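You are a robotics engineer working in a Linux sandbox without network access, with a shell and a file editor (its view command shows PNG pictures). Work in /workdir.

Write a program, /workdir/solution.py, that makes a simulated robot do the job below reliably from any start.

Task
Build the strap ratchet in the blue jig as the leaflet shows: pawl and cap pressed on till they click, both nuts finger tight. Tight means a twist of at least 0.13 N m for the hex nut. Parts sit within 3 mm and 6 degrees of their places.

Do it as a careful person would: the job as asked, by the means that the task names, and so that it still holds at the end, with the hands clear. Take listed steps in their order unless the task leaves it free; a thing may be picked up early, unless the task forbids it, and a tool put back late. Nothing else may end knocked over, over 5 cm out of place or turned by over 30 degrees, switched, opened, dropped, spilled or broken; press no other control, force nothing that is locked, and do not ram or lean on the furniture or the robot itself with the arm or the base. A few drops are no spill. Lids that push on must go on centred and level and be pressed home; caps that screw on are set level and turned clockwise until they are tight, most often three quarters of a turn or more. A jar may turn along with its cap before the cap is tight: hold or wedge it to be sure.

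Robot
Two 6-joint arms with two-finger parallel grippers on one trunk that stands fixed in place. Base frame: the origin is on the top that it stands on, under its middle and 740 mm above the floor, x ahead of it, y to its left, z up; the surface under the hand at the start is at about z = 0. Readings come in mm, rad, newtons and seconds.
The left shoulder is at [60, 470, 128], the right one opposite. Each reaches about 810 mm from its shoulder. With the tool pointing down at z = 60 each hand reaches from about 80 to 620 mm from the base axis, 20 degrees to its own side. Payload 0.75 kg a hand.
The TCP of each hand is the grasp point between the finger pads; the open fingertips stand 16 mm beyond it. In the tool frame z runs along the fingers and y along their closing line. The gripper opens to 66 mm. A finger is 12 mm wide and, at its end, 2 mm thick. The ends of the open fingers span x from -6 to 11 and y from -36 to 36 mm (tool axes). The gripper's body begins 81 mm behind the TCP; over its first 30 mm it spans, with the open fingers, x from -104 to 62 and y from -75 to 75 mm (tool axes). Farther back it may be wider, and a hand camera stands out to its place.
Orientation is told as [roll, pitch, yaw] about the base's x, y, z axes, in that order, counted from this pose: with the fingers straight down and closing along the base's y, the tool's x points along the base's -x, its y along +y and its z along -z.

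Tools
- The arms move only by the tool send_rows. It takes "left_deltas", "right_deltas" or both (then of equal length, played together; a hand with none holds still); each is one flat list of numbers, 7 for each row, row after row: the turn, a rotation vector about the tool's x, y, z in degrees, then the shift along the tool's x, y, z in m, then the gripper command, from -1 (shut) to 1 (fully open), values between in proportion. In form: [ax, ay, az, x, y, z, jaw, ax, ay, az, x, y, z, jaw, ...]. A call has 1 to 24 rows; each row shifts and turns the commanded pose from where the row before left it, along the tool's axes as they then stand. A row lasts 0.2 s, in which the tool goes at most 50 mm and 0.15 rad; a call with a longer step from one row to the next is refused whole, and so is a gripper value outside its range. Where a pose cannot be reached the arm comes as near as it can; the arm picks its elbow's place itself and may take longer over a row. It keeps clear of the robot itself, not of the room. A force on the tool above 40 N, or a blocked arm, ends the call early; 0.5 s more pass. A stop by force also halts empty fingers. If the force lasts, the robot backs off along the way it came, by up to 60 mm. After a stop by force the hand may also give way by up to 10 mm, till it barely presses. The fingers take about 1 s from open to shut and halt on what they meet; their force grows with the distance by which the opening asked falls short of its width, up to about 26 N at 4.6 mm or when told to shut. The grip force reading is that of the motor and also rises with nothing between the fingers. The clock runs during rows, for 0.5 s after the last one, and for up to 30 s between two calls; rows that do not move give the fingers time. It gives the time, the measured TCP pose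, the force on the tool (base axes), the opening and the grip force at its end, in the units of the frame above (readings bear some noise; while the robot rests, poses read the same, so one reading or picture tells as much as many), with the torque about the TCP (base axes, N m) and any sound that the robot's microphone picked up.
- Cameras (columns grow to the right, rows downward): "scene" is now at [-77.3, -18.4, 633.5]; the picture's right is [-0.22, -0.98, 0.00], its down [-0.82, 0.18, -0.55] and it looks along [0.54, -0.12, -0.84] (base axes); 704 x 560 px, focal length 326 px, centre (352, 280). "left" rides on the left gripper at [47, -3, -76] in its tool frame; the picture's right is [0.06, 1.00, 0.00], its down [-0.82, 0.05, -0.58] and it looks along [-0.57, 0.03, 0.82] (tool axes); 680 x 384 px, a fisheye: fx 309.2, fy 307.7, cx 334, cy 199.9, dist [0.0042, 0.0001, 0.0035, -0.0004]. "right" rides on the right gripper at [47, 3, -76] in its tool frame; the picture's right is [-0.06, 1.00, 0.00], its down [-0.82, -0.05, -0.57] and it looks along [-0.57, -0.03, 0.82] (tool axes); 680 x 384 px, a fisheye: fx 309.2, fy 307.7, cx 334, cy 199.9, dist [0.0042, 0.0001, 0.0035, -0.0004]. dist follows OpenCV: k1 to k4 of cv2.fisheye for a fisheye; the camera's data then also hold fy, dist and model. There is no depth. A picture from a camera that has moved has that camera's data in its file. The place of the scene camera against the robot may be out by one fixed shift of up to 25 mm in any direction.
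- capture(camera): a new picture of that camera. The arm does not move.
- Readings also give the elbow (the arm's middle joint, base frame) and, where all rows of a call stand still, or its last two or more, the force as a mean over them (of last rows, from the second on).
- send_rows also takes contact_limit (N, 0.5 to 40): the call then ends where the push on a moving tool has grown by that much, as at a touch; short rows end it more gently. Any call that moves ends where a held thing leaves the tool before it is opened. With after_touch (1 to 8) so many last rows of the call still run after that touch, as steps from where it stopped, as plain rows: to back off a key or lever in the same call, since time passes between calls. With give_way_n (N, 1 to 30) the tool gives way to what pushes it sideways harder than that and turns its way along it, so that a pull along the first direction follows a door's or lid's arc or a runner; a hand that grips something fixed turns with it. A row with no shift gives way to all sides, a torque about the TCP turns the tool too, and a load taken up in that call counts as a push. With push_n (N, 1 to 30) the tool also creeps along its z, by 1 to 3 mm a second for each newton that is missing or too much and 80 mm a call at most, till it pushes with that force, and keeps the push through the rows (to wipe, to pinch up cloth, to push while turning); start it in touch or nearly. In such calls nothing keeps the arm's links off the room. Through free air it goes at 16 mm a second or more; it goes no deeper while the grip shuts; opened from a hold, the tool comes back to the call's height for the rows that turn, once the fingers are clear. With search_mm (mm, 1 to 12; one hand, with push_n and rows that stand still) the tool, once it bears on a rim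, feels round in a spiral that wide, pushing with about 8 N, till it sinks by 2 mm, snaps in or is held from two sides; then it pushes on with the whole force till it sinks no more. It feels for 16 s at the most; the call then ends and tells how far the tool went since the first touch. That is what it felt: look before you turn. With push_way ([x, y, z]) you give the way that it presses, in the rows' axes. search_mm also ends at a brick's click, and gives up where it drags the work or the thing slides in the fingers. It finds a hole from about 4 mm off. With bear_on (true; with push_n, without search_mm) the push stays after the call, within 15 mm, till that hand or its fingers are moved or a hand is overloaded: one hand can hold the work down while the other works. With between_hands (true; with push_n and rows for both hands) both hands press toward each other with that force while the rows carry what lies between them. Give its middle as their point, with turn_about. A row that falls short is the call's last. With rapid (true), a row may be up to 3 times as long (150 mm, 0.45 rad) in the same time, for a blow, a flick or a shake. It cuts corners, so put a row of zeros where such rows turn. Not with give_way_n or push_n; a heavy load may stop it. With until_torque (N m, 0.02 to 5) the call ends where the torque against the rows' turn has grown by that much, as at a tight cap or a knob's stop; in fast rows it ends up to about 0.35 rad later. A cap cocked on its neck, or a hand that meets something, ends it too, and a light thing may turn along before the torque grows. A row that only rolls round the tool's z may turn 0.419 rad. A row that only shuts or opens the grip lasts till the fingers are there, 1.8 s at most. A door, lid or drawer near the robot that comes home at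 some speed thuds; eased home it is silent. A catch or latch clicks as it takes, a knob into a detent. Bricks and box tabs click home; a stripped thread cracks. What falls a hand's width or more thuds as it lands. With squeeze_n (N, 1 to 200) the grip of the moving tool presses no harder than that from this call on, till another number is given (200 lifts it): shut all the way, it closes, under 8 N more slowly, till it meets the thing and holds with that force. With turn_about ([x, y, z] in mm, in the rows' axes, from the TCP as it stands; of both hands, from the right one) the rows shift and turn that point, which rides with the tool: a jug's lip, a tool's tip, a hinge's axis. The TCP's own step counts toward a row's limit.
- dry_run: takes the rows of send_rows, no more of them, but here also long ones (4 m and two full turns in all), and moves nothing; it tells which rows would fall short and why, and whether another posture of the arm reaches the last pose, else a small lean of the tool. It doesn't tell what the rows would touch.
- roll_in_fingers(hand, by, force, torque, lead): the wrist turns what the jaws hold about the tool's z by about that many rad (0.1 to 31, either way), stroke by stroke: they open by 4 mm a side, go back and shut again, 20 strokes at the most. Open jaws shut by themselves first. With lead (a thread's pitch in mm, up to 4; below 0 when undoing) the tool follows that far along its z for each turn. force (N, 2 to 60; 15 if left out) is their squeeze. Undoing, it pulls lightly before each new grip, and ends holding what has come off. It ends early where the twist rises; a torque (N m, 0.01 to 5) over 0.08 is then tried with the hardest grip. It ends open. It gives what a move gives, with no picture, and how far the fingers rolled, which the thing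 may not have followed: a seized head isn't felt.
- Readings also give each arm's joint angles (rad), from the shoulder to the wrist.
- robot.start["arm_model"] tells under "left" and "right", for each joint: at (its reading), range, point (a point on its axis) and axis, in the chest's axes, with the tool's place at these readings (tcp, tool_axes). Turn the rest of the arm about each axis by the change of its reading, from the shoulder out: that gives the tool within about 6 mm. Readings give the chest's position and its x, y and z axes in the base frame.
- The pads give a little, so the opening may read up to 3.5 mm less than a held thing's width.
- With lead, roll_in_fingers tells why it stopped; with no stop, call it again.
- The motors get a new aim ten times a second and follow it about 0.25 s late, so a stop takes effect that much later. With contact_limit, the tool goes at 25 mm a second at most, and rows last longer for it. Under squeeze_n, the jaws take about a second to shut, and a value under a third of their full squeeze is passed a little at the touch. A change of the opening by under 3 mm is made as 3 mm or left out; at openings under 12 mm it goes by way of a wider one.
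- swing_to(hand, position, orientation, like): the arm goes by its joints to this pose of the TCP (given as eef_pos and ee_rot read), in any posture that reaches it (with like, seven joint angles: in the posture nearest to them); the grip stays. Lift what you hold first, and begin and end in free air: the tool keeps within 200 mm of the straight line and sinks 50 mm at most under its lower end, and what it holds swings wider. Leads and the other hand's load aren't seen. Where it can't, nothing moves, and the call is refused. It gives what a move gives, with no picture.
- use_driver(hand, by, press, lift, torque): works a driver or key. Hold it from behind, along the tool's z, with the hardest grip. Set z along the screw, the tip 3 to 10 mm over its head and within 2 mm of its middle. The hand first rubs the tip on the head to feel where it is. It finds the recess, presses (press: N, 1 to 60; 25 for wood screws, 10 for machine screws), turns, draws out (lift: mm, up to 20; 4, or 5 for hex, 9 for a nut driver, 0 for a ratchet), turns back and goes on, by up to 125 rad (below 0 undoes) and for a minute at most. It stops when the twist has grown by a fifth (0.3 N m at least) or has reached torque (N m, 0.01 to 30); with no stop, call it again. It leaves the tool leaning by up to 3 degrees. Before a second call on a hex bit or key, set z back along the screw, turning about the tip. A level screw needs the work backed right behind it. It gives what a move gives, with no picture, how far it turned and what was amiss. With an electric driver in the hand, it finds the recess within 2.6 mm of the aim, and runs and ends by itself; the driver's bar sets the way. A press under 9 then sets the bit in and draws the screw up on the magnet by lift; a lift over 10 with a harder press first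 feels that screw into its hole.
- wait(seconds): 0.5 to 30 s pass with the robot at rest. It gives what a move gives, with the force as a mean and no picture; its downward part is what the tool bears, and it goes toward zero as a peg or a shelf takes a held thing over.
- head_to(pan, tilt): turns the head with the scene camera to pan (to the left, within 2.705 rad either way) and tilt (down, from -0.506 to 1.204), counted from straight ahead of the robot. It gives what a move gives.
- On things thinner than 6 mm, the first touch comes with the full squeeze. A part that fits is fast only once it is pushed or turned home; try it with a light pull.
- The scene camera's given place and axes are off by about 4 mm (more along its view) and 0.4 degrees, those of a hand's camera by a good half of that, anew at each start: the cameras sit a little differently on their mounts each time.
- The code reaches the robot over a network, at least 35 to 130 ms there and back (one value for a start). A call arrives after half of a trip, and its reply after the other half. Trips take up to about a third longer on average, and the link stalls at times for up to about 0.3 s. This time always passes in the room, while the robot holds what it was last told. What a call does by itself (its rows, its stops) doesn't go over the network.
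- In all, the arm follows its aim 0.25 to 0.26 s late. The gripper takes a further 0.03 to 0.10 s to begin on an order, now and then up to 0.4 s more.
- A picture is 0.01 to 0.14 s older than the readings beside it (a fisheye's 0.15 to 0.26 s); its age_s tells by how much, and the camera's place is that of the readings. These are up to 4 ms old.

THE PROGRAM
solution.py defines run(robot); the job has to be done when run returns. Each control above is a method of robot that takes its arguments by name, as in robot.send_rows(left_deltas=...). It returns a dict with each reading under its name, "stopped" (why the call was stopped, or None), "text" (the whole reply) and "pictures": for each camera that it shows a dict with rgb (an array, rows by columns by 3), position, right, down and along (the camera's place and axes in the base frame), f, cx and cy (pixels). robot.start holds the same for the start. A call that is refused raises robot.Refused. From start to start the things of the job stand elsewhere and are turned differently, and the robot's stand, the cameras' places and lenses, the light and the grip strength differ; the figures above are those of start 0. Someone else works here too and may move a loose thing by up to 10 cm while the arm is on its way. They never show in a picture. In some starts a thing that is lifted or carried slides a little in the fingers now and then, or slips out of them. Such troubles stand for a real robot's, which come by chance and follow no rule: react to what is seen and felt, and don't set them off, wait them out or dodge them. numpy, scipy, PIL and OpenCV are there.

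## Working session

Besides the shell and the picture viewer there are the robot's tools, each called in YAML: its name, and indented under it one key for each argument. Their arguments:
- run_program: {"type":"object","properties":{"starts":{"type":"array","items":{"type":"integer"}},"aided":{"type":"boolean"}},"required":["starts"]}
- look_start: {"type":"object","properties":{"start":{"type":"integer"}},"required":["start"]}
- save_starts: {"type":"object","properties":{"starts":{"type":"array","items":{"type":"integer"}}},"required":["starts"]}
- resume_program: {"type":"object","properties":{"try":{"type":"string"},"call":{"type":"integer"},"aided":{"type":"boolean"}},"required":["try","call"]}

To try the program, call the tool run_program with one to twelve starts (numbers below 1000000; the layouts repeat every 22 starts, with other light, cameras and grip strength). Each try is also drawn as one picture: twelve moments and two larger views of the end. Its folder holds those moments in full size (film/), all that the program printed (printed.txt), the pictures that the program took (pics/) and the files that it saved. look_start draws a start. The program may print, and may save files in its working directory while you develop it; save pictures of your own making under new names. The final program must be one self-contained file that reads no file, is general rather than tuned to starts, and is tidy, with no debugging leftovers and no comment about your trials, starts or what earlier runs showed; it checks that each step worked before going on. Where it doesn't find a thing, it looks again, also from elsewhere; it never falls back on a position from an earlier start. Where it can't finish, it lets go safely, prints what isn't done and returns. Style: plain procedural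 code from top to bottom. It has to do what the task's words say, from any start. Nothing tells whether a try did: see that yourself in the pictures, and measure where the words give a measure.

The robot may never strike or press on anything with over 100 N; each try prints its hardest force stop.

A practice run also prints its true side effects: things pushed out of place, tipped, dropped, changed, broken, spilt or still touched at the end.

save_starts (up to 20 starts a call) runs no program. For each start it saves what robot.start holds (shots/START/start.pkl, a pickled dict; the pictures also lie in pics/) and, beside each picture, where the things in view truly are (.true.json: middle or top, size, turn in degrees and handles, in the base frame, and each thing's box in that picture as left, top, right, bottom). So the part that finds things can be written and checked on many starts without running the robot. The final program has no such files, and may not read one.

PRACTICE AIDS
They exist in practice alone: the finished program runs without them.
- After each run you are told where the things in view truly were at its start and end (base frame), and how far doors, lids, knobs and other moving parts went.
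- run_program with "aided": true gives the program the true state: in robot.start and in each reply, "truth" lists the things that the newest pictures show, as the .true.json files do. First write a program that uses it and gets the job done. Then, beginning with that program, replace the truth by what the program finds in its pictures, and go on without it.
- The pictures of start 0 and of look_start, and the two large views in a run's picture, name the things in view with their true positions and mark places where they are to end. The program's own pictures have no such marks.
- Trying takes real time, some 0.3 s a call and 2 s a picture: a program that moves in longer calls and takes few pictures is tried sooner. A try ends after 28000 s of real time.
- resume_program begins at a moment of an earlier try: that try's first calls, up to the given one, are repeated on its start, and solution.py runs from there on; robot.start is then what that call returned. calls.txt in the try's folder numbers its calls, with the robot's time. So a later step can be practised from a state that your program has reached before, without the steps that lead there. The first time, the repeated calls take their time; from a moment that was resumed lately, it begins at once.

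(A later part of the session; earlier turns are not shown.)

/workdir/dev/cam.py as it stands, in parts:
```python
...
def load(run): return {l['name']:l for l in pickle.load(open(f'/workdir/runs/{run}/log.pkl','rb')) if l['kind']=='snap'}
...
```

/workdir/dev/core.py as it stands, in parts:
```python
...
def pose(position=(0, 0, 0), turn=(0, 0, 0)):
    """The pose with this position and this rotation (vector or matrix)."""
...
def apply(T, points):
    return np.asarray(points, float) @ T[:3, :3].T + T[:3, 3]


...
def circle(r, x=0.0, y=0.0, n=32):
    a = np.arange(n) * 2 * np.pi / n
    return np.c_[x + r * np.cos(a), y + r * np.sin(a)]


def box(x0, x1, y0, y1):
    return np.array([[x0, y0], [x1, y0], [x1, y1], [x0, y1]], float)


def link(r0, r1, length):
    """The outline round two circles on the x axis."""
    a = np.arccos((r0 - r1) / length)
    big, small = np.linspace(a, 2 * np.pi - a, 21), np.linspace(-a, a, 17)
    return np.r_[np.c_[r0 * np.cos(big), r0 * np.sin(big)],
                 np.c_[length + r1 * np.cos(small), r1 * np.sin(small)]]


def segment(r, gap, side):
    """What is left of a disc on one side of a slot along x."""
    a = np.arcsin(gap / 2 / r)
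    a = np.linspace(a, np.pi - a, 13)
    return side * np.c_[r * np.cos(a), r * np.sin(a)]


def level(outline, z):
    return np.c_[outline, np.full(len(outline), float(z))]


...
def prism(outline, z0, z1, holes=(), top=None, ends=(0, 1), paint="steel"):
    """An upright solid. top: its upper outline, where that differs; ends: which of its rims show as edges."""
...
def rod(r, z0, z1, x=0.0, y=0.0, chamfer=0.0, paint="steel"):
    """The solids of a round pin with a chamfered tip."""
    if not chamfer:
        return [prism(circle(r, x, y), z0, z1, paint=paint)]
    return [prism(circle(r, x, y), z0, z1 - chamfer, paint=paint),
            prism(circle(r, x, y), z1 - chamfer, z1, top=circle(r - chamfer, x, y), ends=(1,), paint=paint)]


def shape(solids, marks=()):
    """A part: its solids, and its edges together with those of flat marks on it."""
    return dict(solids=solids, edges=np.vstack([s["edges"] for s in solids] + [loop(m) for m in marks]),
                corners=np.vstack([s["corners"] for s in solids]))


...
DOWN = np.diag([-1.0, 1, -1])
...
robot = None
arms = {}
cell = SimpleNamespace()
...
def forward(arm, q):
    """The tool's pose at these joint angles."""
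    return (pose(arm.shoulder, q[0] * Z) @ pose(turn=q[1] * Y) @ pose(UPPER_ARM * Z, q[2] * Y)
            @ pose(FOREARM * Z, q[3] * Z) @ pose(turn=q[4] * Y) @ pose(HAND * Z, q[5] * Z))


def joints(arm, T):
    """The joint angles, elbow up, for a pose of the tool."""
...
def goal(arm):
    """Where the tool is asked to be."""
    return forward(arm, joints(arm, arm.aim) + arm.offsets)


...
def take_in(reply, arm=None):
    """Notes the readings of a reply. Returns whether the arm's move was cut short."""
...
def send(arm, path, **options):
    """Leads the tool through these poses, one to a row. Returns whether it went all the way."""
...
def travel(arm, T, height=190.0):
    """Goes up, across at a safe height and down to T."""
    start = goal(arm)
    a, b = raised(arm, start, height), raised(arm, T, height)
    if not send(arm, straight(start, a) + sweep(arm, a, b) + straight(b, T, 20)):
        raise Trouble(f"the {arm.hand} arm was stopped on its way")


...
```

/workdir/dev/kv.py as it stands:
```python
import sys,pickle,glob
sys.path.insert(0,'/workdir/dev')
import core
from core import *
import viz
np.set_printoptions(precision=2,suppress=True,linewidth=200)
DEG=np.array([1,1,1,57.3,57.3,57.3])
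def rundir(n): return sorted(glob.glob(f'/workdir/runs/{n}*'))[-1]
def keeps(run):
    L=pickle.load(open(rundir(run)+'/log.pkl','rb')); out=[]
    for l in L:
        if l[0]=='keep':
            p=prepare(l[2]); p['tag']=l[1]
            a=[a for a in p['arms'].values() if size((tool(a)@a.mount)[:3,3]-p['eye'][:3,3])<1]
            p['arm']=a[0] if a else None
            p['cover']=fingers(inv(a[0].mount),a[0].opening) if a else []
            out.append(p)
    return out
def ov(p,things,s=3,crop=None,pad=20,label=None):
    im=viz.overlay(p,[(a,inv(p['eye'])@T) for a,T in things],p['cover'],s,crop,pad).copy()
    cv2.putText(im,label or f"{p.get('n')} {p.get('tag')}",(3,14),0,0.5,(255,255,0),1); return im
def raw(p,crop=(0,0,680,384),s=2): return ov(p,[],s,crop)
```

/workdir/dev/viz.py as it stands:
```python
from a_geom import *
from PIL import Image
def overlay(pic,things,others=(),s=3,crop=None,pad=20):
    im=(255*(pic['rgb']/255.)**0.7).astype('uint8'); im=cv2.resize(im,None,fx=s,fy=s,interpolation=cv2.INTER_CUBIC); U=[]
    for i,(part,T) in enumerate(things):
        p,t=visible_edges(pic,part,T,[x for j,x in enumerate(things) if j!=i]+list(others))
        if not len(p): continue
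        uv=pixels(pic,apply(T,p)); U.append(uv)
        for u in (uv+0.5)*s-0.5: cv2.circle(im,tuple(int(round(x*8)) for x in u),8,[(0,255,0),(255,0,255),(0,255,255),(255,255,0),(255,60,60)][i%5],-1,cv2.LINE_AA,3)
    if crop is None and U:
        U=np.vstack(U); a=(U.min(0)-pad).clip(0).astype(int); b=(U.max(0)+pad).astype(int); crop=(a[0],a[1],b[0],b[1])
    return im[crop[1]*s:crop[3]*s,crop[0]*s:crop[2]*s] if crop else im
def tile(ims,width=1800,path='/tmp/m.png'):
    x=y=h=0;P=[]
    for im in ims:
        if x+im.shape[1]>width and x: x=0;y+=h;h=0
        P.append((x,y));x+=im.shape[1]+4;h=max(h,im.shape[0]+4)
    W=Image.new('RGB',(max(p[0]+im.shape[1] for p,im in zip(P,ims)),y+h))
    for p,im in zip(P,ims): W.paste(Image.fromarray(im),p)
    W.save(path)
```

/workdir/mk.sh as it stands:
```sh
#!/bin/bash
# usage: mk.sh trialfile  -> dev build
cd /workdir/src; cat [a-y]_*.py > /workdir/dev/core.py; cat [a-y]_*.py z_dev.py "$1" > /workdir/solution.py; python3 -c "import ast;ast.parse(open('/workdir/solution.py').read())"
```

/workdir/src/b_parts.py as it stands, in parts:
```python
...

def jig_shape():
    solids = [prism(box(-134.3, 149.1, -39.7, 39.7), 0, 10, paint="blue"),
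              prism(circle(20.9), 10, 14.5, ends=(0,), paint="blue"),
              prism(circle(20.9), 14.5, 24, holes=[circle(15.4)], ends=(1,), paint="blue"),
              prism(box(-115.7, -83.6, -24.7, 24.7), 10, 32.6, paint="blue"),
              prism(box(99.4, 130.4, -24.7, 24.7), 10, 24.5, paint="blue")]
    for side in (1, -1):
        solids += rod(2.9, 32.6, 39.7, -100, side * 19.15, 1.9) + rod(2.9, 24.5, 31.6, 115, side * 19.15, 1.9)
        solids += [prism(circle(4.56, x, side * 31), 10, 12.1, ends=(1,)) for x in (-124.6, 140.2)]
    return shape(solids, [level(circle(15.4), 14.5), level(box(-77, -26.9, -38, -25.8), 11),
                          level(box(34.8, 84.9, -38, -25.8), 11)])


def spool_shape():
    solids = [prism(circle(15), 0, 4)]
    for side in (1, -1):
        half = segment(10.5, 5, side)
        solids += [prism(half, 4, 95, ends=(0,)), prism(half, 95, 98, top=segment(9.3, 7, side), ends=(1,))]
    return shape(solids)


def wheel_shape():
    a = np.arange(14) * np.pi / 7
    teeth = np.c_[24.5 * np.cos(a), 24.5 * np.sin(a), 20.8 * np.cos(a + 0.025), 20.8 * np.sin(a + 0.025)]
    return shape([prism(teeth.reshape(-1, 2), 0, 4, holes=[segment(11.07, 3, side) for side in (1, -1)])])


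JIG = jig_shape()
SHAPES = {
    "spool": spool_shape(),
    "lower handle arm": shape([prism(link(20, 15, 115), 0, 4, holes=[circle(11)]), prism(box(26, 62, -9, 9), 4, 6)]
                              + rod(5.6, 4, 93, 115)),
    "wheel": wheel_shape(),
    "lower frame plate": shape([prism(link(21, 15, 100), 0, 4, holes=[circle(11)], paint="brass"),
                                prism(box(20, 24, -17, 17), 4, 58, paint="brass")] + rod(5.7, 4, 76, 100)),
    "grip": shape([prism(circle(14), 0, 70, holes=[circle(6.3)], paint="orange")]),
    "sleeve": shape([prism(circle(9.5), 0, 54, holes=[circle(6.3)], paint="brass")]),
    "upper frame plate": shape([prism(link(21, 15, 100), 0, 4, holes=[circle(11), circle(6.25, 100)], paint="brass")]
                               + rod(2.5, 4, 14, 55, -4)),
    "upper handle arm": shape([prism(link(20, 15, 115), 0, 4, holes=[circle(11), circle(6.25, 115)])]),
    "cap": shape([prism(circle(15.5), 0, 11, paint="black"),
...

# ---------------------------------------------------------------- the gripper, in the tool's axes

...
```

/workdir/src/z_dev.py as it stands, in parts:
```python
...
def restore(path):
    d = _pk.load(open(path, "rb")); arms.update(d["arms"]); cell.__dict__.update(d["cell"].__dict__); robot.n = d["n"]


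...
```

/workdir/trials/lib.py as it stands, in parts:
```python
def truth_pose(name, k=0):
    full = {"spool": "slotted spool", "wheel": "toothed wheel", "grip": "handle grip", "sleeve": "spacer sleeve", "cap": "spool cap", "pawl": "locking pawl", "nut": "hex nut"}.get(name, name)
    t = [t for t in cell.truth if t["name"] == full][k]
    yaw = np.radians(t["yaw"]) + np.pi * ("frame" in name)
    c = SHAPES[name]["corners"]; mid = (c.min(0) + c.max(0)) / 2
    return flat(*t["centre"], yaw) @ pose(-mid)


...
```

View /tmp/m.png

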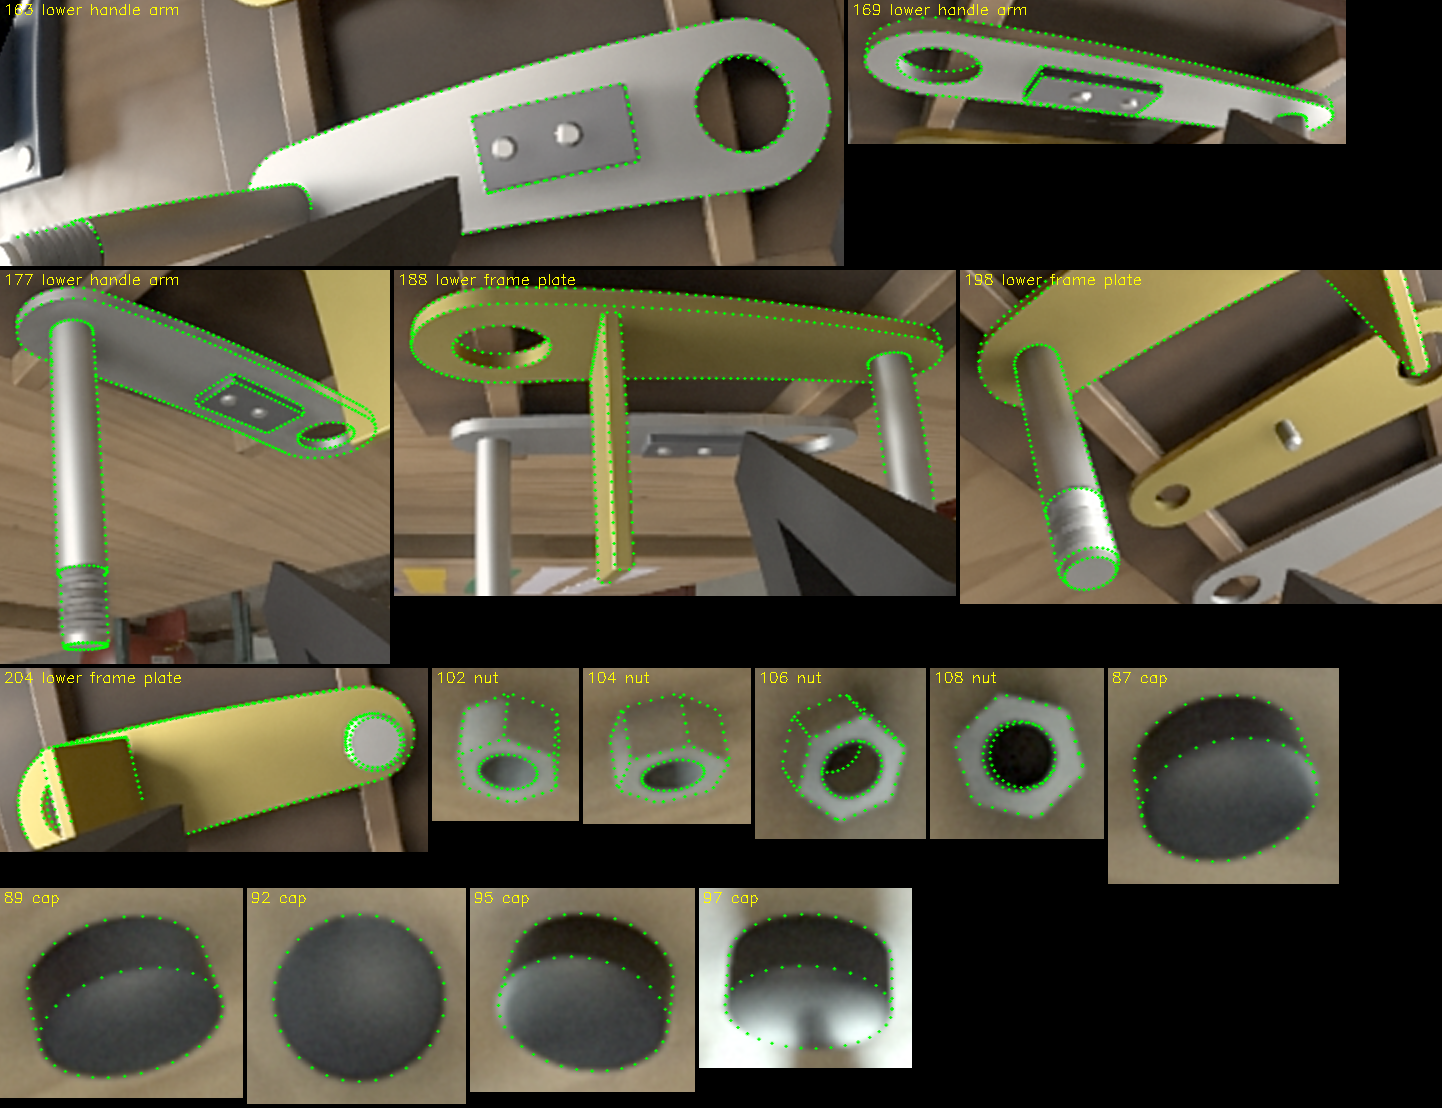

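```bash
cd /workdir && python3 - <<'EOF'
s=open('src/b_parts.py').read()
a=s.index('def jig_shape'); b=s.index('# ---------------------------------------------------------------- the gripper')
new='''def jig_shape():
    solids = [prism(box(-135, 149.5, -39.7, 39.7), 0, 9.5, paint="blue"),
              prism(circle(21), 9.5, 14.3, ends=(0,), paint="blue"),
              prism(circle(21), 14.3, 23.5, holes=[circle(15.35)], ends=(1,), paint="blue"),
              prism(box(-115.8, -84.9, -24.8, 24.8), 9.5, 32.2, paint="blue"),
              prism(box(99.5, 129.9, -24.8, 24.8), 9.5, 24, paint="blue")]
    for side in (1, -1):
        solids += rod(2.8, 32.2, 39.4, -100, side * 19.2, 2) + rod(2.8, 24, 31.2, 115, side * 19.2, 2)
        solids += [prism(circle(4.8, x, side * 31), 9.5, 11.7, ends=(1,)) for x in (-125, 140)]
    return shape(solids, [level(circle(15.35), 14.3), level(box(-77.2, -26.9, -38.1, -25.8), 10.5),
                          level(box(34.8, 84.9, -38.1, -25.8), 10.5)])


def spool_shape():
    solids = [prism(circle(15.05), 0, 9.8)]
    for side in (1, -1):
        half = segment(11.1, 5, side)
        solids += [prism(half, 9.8, 94.7, ends=(0,)), prism(half, 94.7, 98, top=segment(9.55, 8.3, side), ends=(1,))]
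    return shape(solids)


def wheel_shape():
    a = np.arange(14)[:, None] * np.pi / 7 + [0, 0.022, 0.23]
    teeth = np.c_[np.cos(a.ravel()), np.sin(a.ravel())] * np.tile([24.95, 21.1, 23.45], 14)[:, None]
    return shape([prism(teeth, 0, 4, holes=[segment(11.4, 3.3, side) for side in (1, -1)])])


def stud(x, top):
    """A stud with its threaded, chamfered end."""
    return [prism(circle(5.9, x), 4, top - 17.5), prism(circle(5.8, x), top - 17.5, top - 1.6, ends=()),
            prism(circle(5.8, x), top - 1.6, top, top=circle(4.95, x), ends=(1,))]


JIG = jig_shape()
HANDLE_OUTLINE, FRAME_OUTLINE = link(20.1, 15.1, 115), link(21.05, 15.05, 100)
SHAPES = {
    "spool": spool_shape(),
    "lower handle arm": shape([prism(HANDLE_OUTLINE, 0, 4, holes=[circle(11.45)]),
                               prism(box(26.1, 61.3, -9, 9), 4, 7.4)] + stud(115, 93)),
    "wheel": wheel_shape(),
    "lower frame plate": shape([prism(FRAME_OUTLINE, 0, 4, holes=[circle(11.45)], paint="brass"),
                                prism(box(22, 25.8, -16.9, 16.9), 4, 57.8, paint="brass")] + stud(100, 76)),
    "grip": shape([prism(circle(13.9), 0, 70, holes=[circle(6.2)], paint="orange")]),
    "sleeve": shape([prism(circle(9.45), 0, 54, holes=[circle(6.3)], paint="brass")]),
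    "upper frame plate": shape([prism(FRAME_OUTLINE, 0, 4, holes=[circle(11.45), circle(6.45, 100)], paint="brass")]
                               + rod(3, 4, 14, 55, -4, 1.3)),
    "upper handle arm": shape([prism(HANDLE_OUTLINE, 0, 4, holes=[circle(11.45), circle(6.45, 115)])]),
    "cap": shape([prism(circle(15.35), 0, 11.1, paint="black"),
                  prism(circle(15.35), 11.1, 13, top=circle(6), ends=(), paint="black")]),
    "pawl": shape([prism(circle(8.9), 0, 12.9, holes=[circle(3.1)], paint="red"),
                   prism(np.array([[0.7, -7.3], [30, -13.9], [28.2, -7.5], [5.2, 5.7]]), 0, 3.8, paint="red")]),
    "nut": shape([prism(circle(11, n=6), 0, 12, holes=[circle(6)])]),
}


'''
open('src/b_parts.py','w').write(s[:a]+new+s[b:])
s=open('trials/lib.py').read()
s=s.replace('np.pi * ("frame" in name)','np.pi * ("frame" in name) + np.pi / 6 * (name == "nut")')
open('trials/lib.py','w').write(s)
EOF
cat > trials/t5.py <<'EOF'


def trial():
    restore("/workdir/runs/009_start17/ck_cal.pkl"); cell.built = []
    arm = arms["right"]
    T = pose(apply(cell.jig, 140 * Z), Rotation.from_euler("z", 0.9).as_matrix() @ DOWN)
    travel(arm, T)
    def watch(tag, n=3):
        Q = [joints(arm, arm.told)]
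        for k in range(n):
            take_in(robot.wait(seconds=0.5 if k < 2 else 2.0)); Q.append(joints(arm, arm.told))
        c = joints(arm, arm.aim)
        print(tag, " | ".join(" ".join("%5.1f" % x for x in (q - c) * 1000) for q in Q), "F", arm.force)
    watch("arrive", 4)
    for j in range(6):
        print("joint", j)
        for d in (30, 4, 2, 2, 1, -4, -4, -4, -4, -4, -4, -4, -10, -2, -2, -1) if j < 3 else (40, 4, 2, -4, -4, -4, -4, -10, -2):
            q = joints(arm, goal(arm)); q[j] += d / 1000 * (1.6 if j == 1 and d < -3 else 1)
            send(arm, [forward(arm, q)]); watch("%3d" % d, 2)
EOF
cat trials/lib.py trials/t5.py > /tmp/t.py; ./mk.sh /tmp/t.py
```

```text
(no output)
```

resume_program:
  try: "009_start17"
  call: 30

```text
start 17: the program ran to its end; ended at 303 s after 230 calls; force stops 0; side effects: none; picture: runs/014_start17/film.png
truly, at the start (base frame, mm): slotted spool middle [438.0, -43.0, 49.0], turned -127.0 degrees; lower handle arm middle [404.0, 322.0, 67.0], turned -81.0 degrees; toothed wheel middle [350.0, -240.0, 23.0], turned -90.0 degrees; lower frame plate middle [331.0, 306.0, 59.0], turned -81.0 degrees; spacer sleeve middle [260.0, 35.0, 27.0], turned 105.0 degrees; handle grip middle [177.0, -396.0, 35.0], turned -3.0 degrees; upper frame plate middle [257.0, 295.0, 28.0], turned -81.0 degrees; toothed wheel middle [350.0, -340.0, 23.0], turned -90.0 degrees; upper handle arm middle [182.0, 289.0, 23.0], turned -81.0 degrees; locking pawl middle [563.0, -358.0, 7.0], turned 120.0 degrees; spool cap middle [176.0, -323.0, 7.0], turned -126.0 degrees; hex nut middle [265.0, -264.0, 15.0], turned -56.0 degrees; hex nut middle [451.0, 8.0, 6.0], turned 116.0 degrees; plate rest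 middle [296.0, 304.0, 11.0], turned -81.0 degrees; ratchet parts board middle [350.0, -300.0, 14.0], turned -90.0 degrees; leaflet middle [630.0, -64.0, 133.0], turned -90.0 degrees
truly, at the end (base frame, mm): slotted spool middle [438.0, -43.0, 49.0], turned -127.0 degrees; lower handle arm middle [404.0, 322.0, 67.0], turned -81.0 degrees; toothed wheel middle [350.0, -240.0, 23.0], turned -90.0 degrees; lower frame plate middle [331.0, 306.0, 59.0], turned -81.0 degrees; spacer sleeve middle [260.0, 35.0, 27.0], turned 105.0 degrees; handle grip middle [177.0, -396.0, 35.0], turned -3.0 degrees; upper frame plate middle [257.0, 295.0, 28.0], turned -81.0 degrees; toothed wheel middle [350.0, -340.0, 23.0], turned -90.0 degrees; upper handle arm middle [182.0, 289.0, 23.0], turned -81.0 degrees; spool cap middle [176.0, -323.0, 7.0], turned -126.0 degrees; hex nut middle [265.0, -264.0, 15.0], turned -56.0 degrees; hex nut middle [451.0, 8.0, 6.0], turned 116.0 degrees; leaflet middle [630.0, -64.0, 133.0], turned -90.0 degrees; ratchet parts board middle [350.0, -300.0, 14.0], turned -90.0 degrees; plate rest middle [296.0, 304.0, 11.0], turned -81.0 degrees
5.2  -0.6   2.2   1.7 |  -0.4  14.2  -9.2  -0.6   4.7   1.7 |  -0.4  14.1  -9.6  -0.7   4.2   1.7 F [ -6.3 -10.6  -4.9]
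[260 303s] end wall 160 cpu 1
```

```bash
cd /workdir && cat $(ls -d runs/* | tail -1)/log.txt | sed 's/ F .*//'
```

```text
arrive  -0.1 -18.1  11.0  -2.6  -4.9  -1.3 |   0.3 -18.5  15.1  -2.6  -8.6  -1.0 |   0.3 -16.3  12.4  -2.4  -6.2   0.1 |   0.6 -13.8  11.8  -2.1  -6.1   0.4 |   0.5 -15.0  16.7  -2.0  -8.8  -1.7
joint 0
 30  -1.1  -5.3   3.8  -3.2   0.7  -0.4 |  -0.9  -5.1   3.3  -3.2   0.9  -0.1 |  -0.8  -4.4   1.9  -3.2   1.5  -0.0
  4  -1.6  -4.9   3.6  -3.3  -0.6   0.1 |  -1.5  -4.2   2.3  -3.3   0.0   0.2 |  -1.3  -3.9   1.7  -3.3   0.3   0.4
  2  -1.7  -3.5   1.7  -3.3  -0.1   2.0 |  -1.6  -4.3   4.2  -3.3  -1.8   2.1 |  -1.4  -3.9   4.2  -3.0  -0.2   0.4
  2  -3.2  -2.1   1.2  -2.9   2.0  -0.4 |  -3.0  -3.0   2.8  -3.1   0.3  -2.3 |  -2.9  -3.5   4.1  -3.1  -0.5  -2.1
  1  -3.6  -4.9   6.4  -3.1  -1.3  -1.9 |  -3.4  -3.4   3.2  -3.0   0.3  -1.7 |  -3.4  -2.6   1.3  -3.0   1.4  -1.6
 -4   1.0  -0.1  -7.1  -3.0   7.3  -1.2 |   1.0  -0.4  -6.7  -3.2   6.3  -1.2 |   0.8   0.1  -8.1  -3.2   7.1  -1.4
 -4   3.3  -0.4  -7.4  -3.2   7.0  -2.9 |   3.2  -1.3  -5.5  -3.2   5.9  -3.0 |   3.0  -1.1  -5.1  -3.2   5.4  -3.2
 -4   3.9   1.1  -9.3  -3.2   7.3  -1.2 |   3.9   2.4 -12.0  -3.2   8.8  -1.3 |   3.7   3.0 -13.4  -3.2   9.6  -1.4
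 -4   3.6   2.9 -13.0  -2.2   9.1  -1.4 |   3.4   2.2 -10.6  -2.2   7.4  -1.6 |   2.9   4.2 -13.7  -1.9  10.5  -2.0
 -4   4.4   2.8 -10.7  -3.0   8.0  -1.7 |   3.9   3.5 -12.3  -3.0   9.0  -2.3 |   3.7   4.0 -13.7  -3.0   9.8  -0.4
 -4   4.1   2.8 -11.1  -2.0   8.3  -0.9 |   3.9   3.2 -11.9  -2.0   8.6  -1.0 |   3.8   3.5 -12.1  -2.0   8.6  -1.2
 -4   3.4   3.8 -12.2  -2.0   8.5  -2.6 |   3.1   3.1  -9.9  -2.0   6.8  -2.9 |   2.9   2.5  -8.2  -2.1   5.7  -3.1
-10   2.0   7.2 -22.4  -0.9  16.0  -2.6 |   1.8   4.9 -18.4  -1.2  12.4  -3.0 |   1.6   5.5 -19.9  -1.2  13.3  -3.1
 -2   2.0   8.6 -24.3  -1.1  14.6  -0.7 |   1.9   7.6 -21.7  -1.1  13.0  -0.8 |   1.7   9.2 -23.8  -1.0  14.4   0.0
 -2   2.2   8.6 -22.4  -1.0  13.6  -1.6 |   1.9   8.2 -21.2  -1.0  12.9  -1.8 |   1.7  10.0 -23.9  -0.8  14.7   0.0
 -1   2.5  10.3 -24.2  -0.8  14.7  -0.1 |   2.0   5.8 -15.4  -0.9  10.4  -0.8 |   1.8   6.1 -15.7  -0.9  10.3  -0.9
joint 1
 30   1.8  -2.4  -9.7  -3.1   4.4  -1.5 |   2.1   4.0 -13.9  -4.4   7.5  -1.4 |   2.2   4.8 -15.8  -4.4   8.5  -1.3
  4   2.0   1.2 -16.1  -4.4   8.5  -1.5 |   2.0   0.8 -14.4  -4.5   7.2  -1.5 |   2.2   0.0 -11.9  -4.4   5.5  -1.4
  2   1.5  -2.0 -10.6  -2.7   1.9  -1.8 |   1.0  -0.7 -12.4  -2.4   4.3  -0.3 |   1.0  -1.1 -10.2  -2.4   2.6  -0.3
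  2   1.4  -4.7  -2.7  -4.0  -0.1  -0.2 |   2.1  -2.6  -5.3  -5.7   2.6   0.2 |   1.9  -4.5   0.0  -5.7  -0.7  -0.0
  1   1.9  -3.0  -4.1  -5.4   2.8   0.1 |   1.9  -3.2  -3.0  -5.4   1.9   0.1 |   1.8  -2.8  -3.3  -5.5   1.9  -0.0
 -4   1.8   3.3  -4.8  -5.2   5.6   0.0 |   1.7   4.7  -8.1  -5.2   7.5  -0.0 |   1.7   2.8  -5.2  -5.4   4.6  -0.0
 -4   1.1  11.7 -13.9  -4.0   6.4  -1.4 |   1.1  11.6 -13.3  -4.0   6.0  -1.4 |   1.1  11.5 -12.8  -4.1   5.6  -1.4
 -4   1.1  17.8 -12.2  -4.1   5.1  -1.4 |   1.1  18.0 -13.3  -4.0   6.0  -1.4 |   1.1  18.1 -13.9  -4.0   6.4  -1.4
 -4   1.1  24.9 -14.5  -2.1   6.5  -2.0 |   1.1  24.3 -13.7  -2.1   6.3  -2.1 |   1.1  24.3 -13.7  -2.1   6.3  -2.1
 -4   1.2  26.7  -8.2  -2.0   4.8   0.1 |   1.2  28.2 -12.1  -2.0   7.1   0.1 |   1.3  28.2 -13.4  -2.0   8.4   0.2
 -4   1.6  35.6 -21.4  -2.4  12.5  -1.5 |   1.6  35.7 -22.0  -2.4  13.0  -1.5 |   1.6  35.9 -23.1  -2.4  13.8   0.5
 -4   1.7  39.2 -17.9  -2.6   9.8   0.5 |   0.8  37.8 -15.6  -2.7   8.9  -0.4 |   0.1  37.9 -17.0  -0.7  10.0  -0.7
-10   0.9  46.8 -18.7  -2.6  11.9  -0.2 |   1.0  42.3 -14.8  -3.0   9.5  -0.1 |   1.0  42.8 -17.1  -3.0  11.3  -0.1
 -2   0.8  44.7 -23.4  -2.5  13.6  -0.2 |   0.8  42.4 -20.3  -2.8  10.9  -0.4 |   0.5  40.6 -18.0  -2.8  10.4  -0.7
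 -2   0.5  42.9 -19.2  -2.8  11.3  -0.6 |   0.2  43.0 -20.5  -2.8  12.4  -0.9 |   0.8  38.6 -12.9  -3.1   7.3  -0.4
 -1   0.7  40.5 -15.8  -2.8  11.3  -0.4 |   0.7  40.9 -19.1  -2.9  13.1  -0.4 |   0.8  41.6 -22.8  -3.2  14.1  -0.4
joint 2
 30   0.5  35.5 -14.6  -2.6   2.1  -0.7 |   0.6  36.2 -15.2  -2.3   4.0  -0.6 |   0.6  35.3 -13.7  -2.3   3.5  -0.6
  4   1.6  34.3 -16.5  -4.1   5.5  -1.9 |   1.8  34.2 -17.3  -4.1   6.4  -1.7 |   1.9  30.2 -10.7  -4.3   1.8  -1.6
  2   2.1  31.5 -10.8  -3.8   2.6  -1.4 |   2.0  30.8  -9.6  -3.8   2.1  -1.5 |   2.0  29.9  -8.2  -3.8   1.6  -1.5
  2   2.3  28.3   5.4  -4.1  -7.3  -1.4 |   1.7  27.5   4.8  -3.4  -8.0  -1.9 |   1.6  28.3   1.6  -3.4  -5.6  -2.0
  1   1.4  27.0   1.3  -3.6  -6.0  -2.2 |   1.5  26.8   1.0  -3.6  -5.5  -2.0 |   1.5  27.1  -0.5  -3.6  -4.3  -2.0
 -4   2.0  23.7  -3.8  -4.2   1.4  -1.6 |   1.8  22.3  -4.3  -2.6   0.1  -1.5 |   1.8  22.6  -5.8  -2.6   1.3  -1.5
 -4   1.8  22.6 -18.9  -3.4  12.4  -1.5 |   1.7  24.3 -23.8  -3.4  15.6  -1.5 |   1.6  25.1 -27.0  -3.6  16.0  -1.6
 -4   1.8  22.6 -18.0  -1.2   9.2  -1.0 |   1.8  22.6 -18.0  -1.2   9.2  -1.0 |   1.7  22.1 -17.3  -1.2   9.1  -1.1
 -4   1.2  24.1 -23.2  -0.3  15.8  -1.4 |   0.4  20.5 -22.4  -0.1  12.5  -2.2 |   0.2  22.9 -26.5   0.2  16.2  -2.2
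 -4   0.5  25.8 -30.9   0.1  20.7  -1.9 |   1.3  23.9 -30.4  -0.2  20.2  -1.2 |   1.2  25.3 -33.8  -0.2  22.1  -1.2
 -4   0.4  24.9  -8.2  -0.2   0.8  -0.4 |   0.5  21.9  -2.9  -0.5  -3.4  -0.4 |   0.8  22.3  -3.9  -1.5  -2.7  -0.2
 -4   0.7  21.7   0.8  -1.5  -2.8  -0.3 |   0.7  22.0  -0.3  -1.5  -1.9  -0.3 |   1.0  20.8   0.8  -1.5  -1.9  -0.1
-10   0.5  23.6  -1.8  -0.7   5.8  -0.3 |   0.7  21.7  -0.0  -1.0   3.9  -0.1 |   0.7  19.9   1.9  -1.1   2.8  -0.2
 -2   0.7  20.8 -13.2  -0.5   8.9   0.0 |   0.5  19.1 -11.8  -0.7   7.2  -0.3 |   0.5  19.6 -13.7  -0.7   8.6  -0.3
 -2   0.3  20.5 -14.4  -0.7  10.4  -0.4 |   0.2  22.4 -19.8  -0.7  13.8  -0.4 |   0.5  18.6 -13.6  -1.1   8.5  -0.3
 -1   0.4  18.7 -22.7  -0.5  15.4  -0.2 |   0.5  19.3 -23.4  -0.5  15.5  -0.1 |   0.6  18.7 -21.9  -0.5  14.6   0.0
joint 3
 40   0.4  17.5 -12.2  -5.3   8.7  -0.7 |   0.1  18.2 -14.4  -2.3   9.9  -1.4 |  -0.0  17.3 -13.4  -2.4   8.8  -1.6
  4   0.4  20.8 -21.3  -6.4  13.2  -1.0 |   0.4  20.8 -21.3  -6.4  13.2  -1.0 |   0.4  21.0 -22.0  -6.4  13.7  -1.0
  2   0.7  19.5 -19.2  -8.5  11.3   0.2 |   0.8  18.8 -17.7  -8.5  10.4   0.3 |   1.0  18.4 -16.8  -8.5  10.0   0.4
 -4   1.0  18.4 -16.8  -4.5  10.0   0.4 |   1.0  18.5 -17.5  -4.5  10.5   0.5 |   1.1  19.4 -19.5  -4.5  11.6   0.6
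 -4   1.1  19.6 -20.1  -0.5  12.1   0.6 |   1.0  18.9 -18.7  -0.5  11.4   0.5 |   0.8  19.5 -20.2  -0.5  12.3   0.4
 -4   1.2  17.7   6.9  -2.9  -6.2  -0.3 |   1.0  17.6   6.8  -2.9  -6.0  -0.5 |   1.0  17.9   5.6  -2.9  -5.0  -0.5
 -4   1.0  18.0   5.0   1.1  -4.6  -0.5 |   0.9  16.5   7.2   1.1  -5.2  -0.5 |   0.9  12.9  13.2   0.8  -9.6  -0.8
-10   0.4  15.9 -10.9   2.2   7.5  -1.1 |   0.2  13.8  -7.6   1.9   4.4  -1.5 |   0.2  14.1  -8.9   1.9   5.4  -1.5
 -2   0.1  13.5  -8.2   3.9   5.2  -1.6 |  -0.6  16.8 -15.0   3.9   8.8  -2.1 |  -0.7  14.4 -11.6   3.7   5.8  -3.3
joint 4
 40  -0.1  18.1 -21.7  -1.0   5.1  -1.5 |  -0.1  16.9 -19.5  -1.0   4.1  -1.4 |  -0.2  16.0 -17.5  -1.1   3.0  -1.6
  4  -0.1  16.5 -18.4  -0.9   0.4  -1.5 |  -0.2  15.8 -17.0  -0.9  -0.3  -1.6 |  -0.3  15.1 -15.7  -0.9  -0.9  -1.7
  2  -0.4  14.8 -15.8  -0.4   1.5  -2.6 |  -0.6  17.2 -20.0  -0.1   5.2  -1.6 |  -0.8  15.6 -16.6  -0.1   3.4  -1.9
 -4  -1.2  14.1 -15.5  -0.0   8.8  -3.2 |  -0.8  15.2 -13.8  -0.0   6.0  -2.9 |  -0.9  14.2 -11.2  -0.0   4.5  -3.0
 -4  -0.9  14.3 -12.7  -0.1   8.9  -2.0 |  -1.0  15.9 -16.8  -0.1  11.4  -2.0 |  -1.2  15.7 -18.4  -0.4  11.2  -2.3
 -4  -1.2  17.6 -22.0  -0.4  16.9  -2.2 |  -1.4  18.4 -24.1  -0.4  18.3  -2.4 |  -1.2  15.7 -19.2  -0.7  14.0  -2.4
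 -4  -1.1  17.7 -26.8   0.3  15.4  -2.2 |  -1.3  15.5 -16.3   0.4   8.1  -3.5 |  -1.4  14.5 -13.6   0.4   6.5  -3.7
-10  -0.8  15.0  -7.9  -1.6   3.4  -1.9 |  -0.6  14.7 -10.1  -1.6   5.9  -2.6 |  -0.5  16.0 -13.9  -1.6   8.4  -2.4
 -2  -0.8  12.0  -6.7  -0.8   5.1  -2.8 |  -0.7  15.5 -16.3  -0.9  10.2  -2.5 |  -0.8  17.1 -20.4  -0.9  12.7  -2.5
joint 5
 40  -0.8  17.1 -23.0  -0.5  14.1  -3.4 |  -0.5  13.8 -19.0  -1.1   9.3  -0.3 |  -1.1  15.7 -23.5   0.9  11.6  -1.5
  4  -1.1  15.7 -23.5   0.9  11.6  -5.5 |  -1.0  14.9 -21.4   0.9  10.2  -5.4 |  -1.0  14.7 -20.7   0.9   9.7  -5.4
  2  -0.1  14.6 -20.2  -1.1   9.7  -6.0 |  -0.0  15.2 -20.9  -1.1   9.8  -5.9 |  -0.0  15.0 -20.3  -1.1   9.3  -5.9
 -4  -0.5  16.2 -14.0  -0.5   5.8  -3.3 |  -0.3  16.1  -9.3  -0.3   2.3  -3.2 |  -0.2  14.8  -6.5  -0.3   0.8  -3.2
 -4  -0.2  14.6  -5.9  -0.4   0.3   0.8 |  -0.2  14.6  -5.9  -0.4   0.3   0.8 |  -0.3  13.8  -4.0  -0.4  -0.8   0.6
 -4  -0.6  15.3  -9.9  -0.0   5.7   1.6 |  -0.3  14.2  -9.1  -0.4   4.2  -0.2 |  -0.1  14.6 -10.3  -0.4   4.9   0.1
 -4  -0.1  14.8 -10.9  -0.4   5.3   4.1 |  -0.2  13.7  -8.3  -0.4   3.8   3.9 |  -0.1  12.3  -4.9  -0.4   1.8   3.9
-10  -0.1  14.6  -9.2  -0.4   5.2   2.0 |  -0.2  13.3  -6.5  -0.6   2.8  -0.2 |  -0.3  12.6  -5.2  -0.6   2.2  -0.3
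 -2  -0.3  12.6  -5.2  -0.6   2.2   1.7 |  -0.4  14.2  -9.2  -0.6   4.7   1.7 |  -0.4  14.1  -9.6  -0.7   4.2   1.7
[260 303s] end wall 160 cpu 1
```

```bash
cd /workdir/dev && cat > s5.py <<'EOF'
from kv import *
L=pickle.load(open(rundir('014')+'/log.pkl','rb'))
for l in L[1:62]:
    r=l[2]; print(l[0][:4], r['clock'], r['right_eef_pos'], np.array(r['right_ee_rot'])*1000, (np.array(r['right_joint angles'])*1000).astype(int), r['right_force'], r['left_eef_pos'])
print(L[3][2]['text'])
EOF
python3 s5.py
```

```text
send 66.4 [349.9, -2.3, 146.7] [ 12.   5. 880.] [1010  792    0  611   14 1744  133] [3.3, 4.7, 5.8] [295.8, 573.7, 256.4]
wait 67.5 [349.8, -2.1, 145.7] [ 12.   5. 880.] [1010  792    0  613   14 1740  133] [3.8, 4.8, 5.0] [295.7, 573.7, 256.4]
wait 68.6 [349.7, -2.1, 145.3] [ 12.   7. 879.] [1012  794    0  614   14 1740  133] [2.5, 3.5, 4.6] [295.7, 573.7, 256.5]
wait 71.2 [349.6, -1.9, 144.1] [ 12.   9. 879.] [1012  794    0  616   14 1740  133] [0.9, 1.3, 3.6] [295.6, 573.7, 256.6]
wait 73.8 [349.5, -2.1, 143.3] [ 12.  10. 881.] [1012  794    0  616   14 1738  133] [0.9, -0.2, 3.3] [295.5, 573.5, 256.6]
send 74.6 [336.4, 6.0, 141.8] [ 10.  16. 908.] [1040  805    0  604   12 1749  134] [-11.0, -17.4, -5.5] [295.5, 573.5, 256.7]
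wait 75.7 [336.3, 6.1, 141.8] [ 10.  16. 908.] [1040  805    0  604   12 1749  134] [-5.7, -11.0, -2.8] [295.5, 573.5, 256.7]
wait 76.8 [336.3, 6.2, 141.8] [ 10.  16. 908.] [1040  805    0  604   12 1749  134] [-6.0, -10.0, -1.4] [295.4, 573.5, 256.8]
send 77.7 [334.9, 7.2, 141.6] [ 10.  15. 911.] [1044  805    0  604   12 1749  134] [-7.1, -12.6, -3.2] [295.4, 573.5, 256.8]
wait 78.8 [334.9, 7.3, 141.6] [ 10.  15. 911.] [1044  805    0  602   12 1749  134] [-5.1, -10.6, -3.2] [295.4, 573.5, 256.8]
wait 79.9 [334.8, 7.4, 141.6] [ 10.  15. 911.] [1044  806    0  602   12 1749  134] [-5.2, -10.0, -3.1] [295.4, 573.5, 256.9]
send 80.7 [334.1, 7.9, 141.4] [ 10.  15. 911.] [1045  806    0  602   12 1749  136] [5.3, 8.2, 5.5] [295.4, 573.5, 256.9]
wait 81.8 [334.0, 7.9, 141.1] [ 10.  15. 911.] [1045  806    0  604   12 1747  136] [4.3, 7.9, 4.2] [295.3, 573.4, 257.0]
wait 82.9 [333.7, 7.7, 140.9] [ 10.  17. 913.] [1045  806    0  604   12 1747  136] [3.8, 6.8, 4.0] [295.3, 573.4, 257.0]
send 83.8 [333.6, 7.8, 140.8] [ 10.  18. 914.] [1045  806    0  604   12 1747  133] [-5.6, -9.3, -1.6] [295.3, 573.4, 257.0]
wait 84.9 [333.6, 7.9, 140.8] [ 10.  17. 916.] [1047  806    0  604   12 1747  133] [-5.5, -9.5, -2.4] [295.3, 573.4, 257.1]
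wait 86.0 [333.5, 7.9, 140.7] [ 10.  17. 916.] [1047  806    0  604   12 1747  133] [-5.4, -8.2, -2.4] [295.3, 573.4, 257.1]
send 86.8 [333.3, 7.8, 140.8] [ 10.  17. 916.] [1047  806    0  604   12 1749  133] [-11.3, -18.5, -6.7] [295.2, 573.4, 257.1]
wait 87.9 [333.3, 8.0, 140.9] [ 10.  17. 916.] [1047  808    0  602   12 1749  133] [-9.7, -18.3, -6.0] [295.1, 573.4, 257.2]
wait 89.0 [333.3, 8.1, 141.0] [ 10.  17. 916.] [1047  808    0  600   12 1749  133] [-8.6, -15.1, -4.6] [295.1, 573.4, 257.2]
send 89.8 [333.2, 8.3, 142.1] [ 10.  17. 916.] [1047  808    0  597   12 1752  133] [-12.7, -19.8, -7.7] [295.1, 573.4, 257.2]
wait 90.9 [333.3, 8.4, 142.2] [ 10.  16. 916.] [1047  808    0  595   12 1752  133] [-10.7, -18.2, -6.4] [295.1, 573.4, 257.3]
wait 92.1 [333.4, 8.4, 142.3] [ 10.  16. 916.] [1047  808    0  595   12 1754  133] [-9.8, -16.4, -5.5] [295.1, 573.3, 257.3]
send 92.9 [334.1, 7.9, 142.4] [ 10.  16. 916.] [1045  808    0  595   12 1754  131] [-3.0, -4.6, -0.2] [295.0, 573.3, 257.3]
wait 94.0 [334.1, 7.8, 142.3] [ 10.  16. 916.] [1045  810    0  595   12 1754  131] [-3.0, -4.0, -0.5] [295.0, 573.3, 257.4]
wait 95.1 [334.2, 7.8, 142.1] [ 10.  16. 916.] [1045  810    0  595   12 1754  131] [-2.4, -4.4, 0.5] [295.0, 573.3, 257.4]
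send 96.2 [335.8, 7.2, 142.1] [ 10.  16. 911.] [1042  810    0  593   14 1754  131] [-11.9, -19.2, -7.4] [295.0, 573.3, 257.4]
wait 97.3 [335.9, 7.3, 142.2] [ 10.  16. 911.] [1042  810    0  593   14 1754  133] [-10.8, -18.7, -7.0] [295.0, 573.3, 257.4]
wait 98.4 [336.0, 7.3, 142.3] [ 10.  16. 911.] [1042  810    0  592   14 1754  133] [-9.7, -17.0, -5.6] [295.0, 573.3, 257.5]
send 99.2 [337.8, 6.3, 142.2] [ 11.  16. 907.] [1038  810    0  592   14 1754  133] [2.3, 6.0, 4.3] [295.0, 573.3, 257.5]
wait 100.3 [337.9, 6.2, 141.9] [ 11.  16. 907.] [1038  812    0  592   14 1754  133] [2.5, 4.7, 4.9] [294.9, 573.3, 257.5]
wait 101.4 [338.0, 6.0, 141.7] [ 11.  18. 907.] [1038  812    0  593   14 1754  133] [1.3, 4.7, 4.4] [294.9, 573.3, 257.5]
send 102.2 [339.4, 5.2, 141.6] [ 10.  17. 904.] [1035  812    0  593   14 1754  133] [-12.0, -20.2, -6.6] [294.9, 573.3, 257.6]
wait 103.3 [339.7, 5.1, 141.7] [ 10.  17. 904.] [1035  812    0  592   14 1754  133] [-9.9, -14.9, -5.3] [294.9, 573.3, 257.6]
wait 104.5 [339.8, 5.1, 141.8] [ 10.  17. 902.] [1035  812    0  592   14 1754  133] [-8.1, -15.0, -5.1] [294.9, 573.3, 257.6]
send 105.3 [341.3, 4.1, 141.7] [ 11.  17. 899.] [1030  812    0  590   14 1754  133] [-1.1, -0.2, 0.8] [294.9, 573.3, 257.6]
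wait 106.4 [341.4, 4.1, 141.7] [ 11.  17. 899.] [1030  812    0  590   14 1754  133] [-5.3, -7.0, -1.4] [294.9, 573.2, 257.7]
wait 107.5 [341.5, 4.1, 141.6] [ 11.  17. 899.] [1030  813    0  590   14 1754  133] [-4.1, -7.4, -2.6] [294.9, 573.2, 257.7]
send 108.3 [343.6, 2.9, 141.5] [ 11.  17. 896.] [1026  813    0  590   14 1756  133] [1.4, 1.7, 1.8] [294.9, 573.2, 257.7]
wait 109.4 [343.7, 2.8, 141.2] [ 11.  17. 896.] [1026  813    0  590   14 1754  133] [-0.6, 1.4, 2.9] [294.8, 573.2, 257.7]
wait 110.5 [343.8, 2.7, 141.0] [ 11.  17. 896.] [1026  813    0  590   14 1754  133] [0.4, 1.1, 3.1] [294.8, 573.2, 257.7]
send 111.3 [348.8, -0.2, 142.6] [ 12.  18. 885.] [1014  815    0  585   14 1759  131] [-13.9, -22.8, -7.4] [294.9, 573.2, 257.7]
wait 112.5 [349.0, -0.2, 142.7] [ 12.  16. 885.] [1014  815    0  583   14 1759  131] [-13.1, -20.4, -6.6] [294.9, 573.2, 257.7]
wait 113.6 [349.1, -0.2, 142.8] [ 12.  16. 885.] [1014  815    0  581   14 1759  131] [-12.3, -19.0, -6.1] [294.9, 573.2, 257.7]
send 114.4 [350.1, -0.3, 142.4] [ 12.  16. 881.] [1012  815    0  581   14 1759  133] [2.7, 2.8, 4.6] [294.9, 573.2, 257.7]
wait 115.5 [350.1, -0.4, 142.2] [ 12.  16. 881.] [1012  815    0  581   14 1759  133] [1.4, 3.2, 3.8] [294.9, 573.2, 257.7]
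wait 116.6 [350.2, -0.4, 141.9] [ 12.  17. 880.] [1012  815    0  581   14 1759  133] [1.9, 2.2, 2.9] [294.9, 573.2, 257.7]
send 117.4 [350.9, -0.9, 141.8] [ 12.  17. 880.] [1010  817    0  583   14 1759  133] [-1.3, -0.3, 2.1] [294.9, 573.2, 257.8]
wait 118.5 [351.0, -1.0, 141.7] [ 12.  17. 880.] [1010  817    0  583   14 1759  133] [-1.5, -1.3, 0.5] [294.9, 573.2, 257.8]
wait 119.7 [351.1, -1.0, 141.5] [ 12.  18. 878.] [1010  817    0  583   14 1759  133] [-0.4, -1.4, 1.4] [294.9, 573.2, 257.8]
send 120.5 [351.2, -1.0, 141.4] [ 12.  18. 878.] [1010  817    0  583   14 1759  133] [-1.9, -1.2, 0.9] [294.9, 573.2, 257.8]
wait 121.6 [351.2, -1.6, 141.3] [ 12.  18. 878.] [1010  817    0  583   14 1759  133] [-1.9, -1.1, 0.8] [294.9, 573.2, 257.8]
wait 122.7 [351.3, -1.6, 141.2] [ 12.  18. 878.] [1010  817    0  583   14 1759  133] [-2.3, -1.2, 0.5] [294.8, 573.2, 257.8]
send 123.5 [351.9, -1.5, 127.6] [  7.  39. 878.] [1008  838    0  592   12 1751  133] [-8.1, -12.2, -3.5] [294.8, 573.2, 257.8]
wait 124.6 [352.0, -1.5, 125.3] [  5.  44. 878.] [1008  841    0  592   12 1752  133] [-12.9, -20.2, -5.7] [294.8, 573.2, 257.9]
wait 125.7 [352.0, -1.4, 125.4] [  5.  44. 878.] [1008  841    0  590   12 1752  133] [-11.2, -18.3, -4.6] [294.8, 573.2, 257.9]
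send 126.5 [352.1, -1.4, 125.3] [  5.  44. 878.] [1008  841    0  590   12 1752  133] [1.6, 2.0, 3.3] [294.8, 573.2, 257.9]
wait 127.6 [352.1, -1.4, 125.0] [  5.  44. 878.] [1008  843    0  590   12 1752  133] [0.7, 1.7, 4.5] [294.8, 573.2, 257.9]
wait 128.7 [352.0, -1.4, 124.7] [  5.  44. 878.] [1008  843    0  592   12 1752  133] [1.0, 1.3, 3.7] [294.8, 573.1, 257.9]
send 129.6 [352.3, -1.0, 124.3] [  7.  42. 878.] [1008  843    0  592   12 1749  133] [4.5, 7.7, 5.8] [294.8, 573.1, 257.9]
wait 130.7 [352.4, -1.3, 124.1] [  7.  44. 876.] [1008  843    0  593   12 1749  133] [3.9, 6.9, 5.8] [294.8, 573.1, 257.9]
clock: 68.6
left_eef_pos: [295.7, 573.7, 256.5]
left_ee_rot: [-0.056, 0.007, 0.428]
left_force: [2.5, 1.8, 0.5]
left_mean force: [2.86, 1.43, 0.36]
left_wrist_torque: [0.05, -0.04, 0.02]
left_width: 66.0
left_gripper_force: 0.1
left_joint angles: [-0.457, -0.326, 0.0, 1.815, 0.056, 1.662, -0.026]
left_elbow: [24.1, 452.0, 431.0]
right_eef_pos: [349.7, -2.1, 145.3]
right_ee_rot: [0.012, 0.007, 0.879]
right_force: [2.5, 3.5, 4.6]
right_mean force: [2.66, 4.0, 5.26]
right_wrist_torque: [-0.18, 0.21, 0.01]
right_width: 66.0
right_gripper_force: 0.1
right_joint angles: [1.012, 0.794, 0.0, 0.614, 0.014, 1.74, 0.133]
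right_elbow: [195.8, -253.1, 295.8]
chest position: [0.3, -0.1, 128.0]
chest axes: [[1.0, 0.0, 0.0], [0.0, 1.0, 0.0], [0.0, 0.0, 1.0]]
head pan, tilt: [0.033, 1.11]
```

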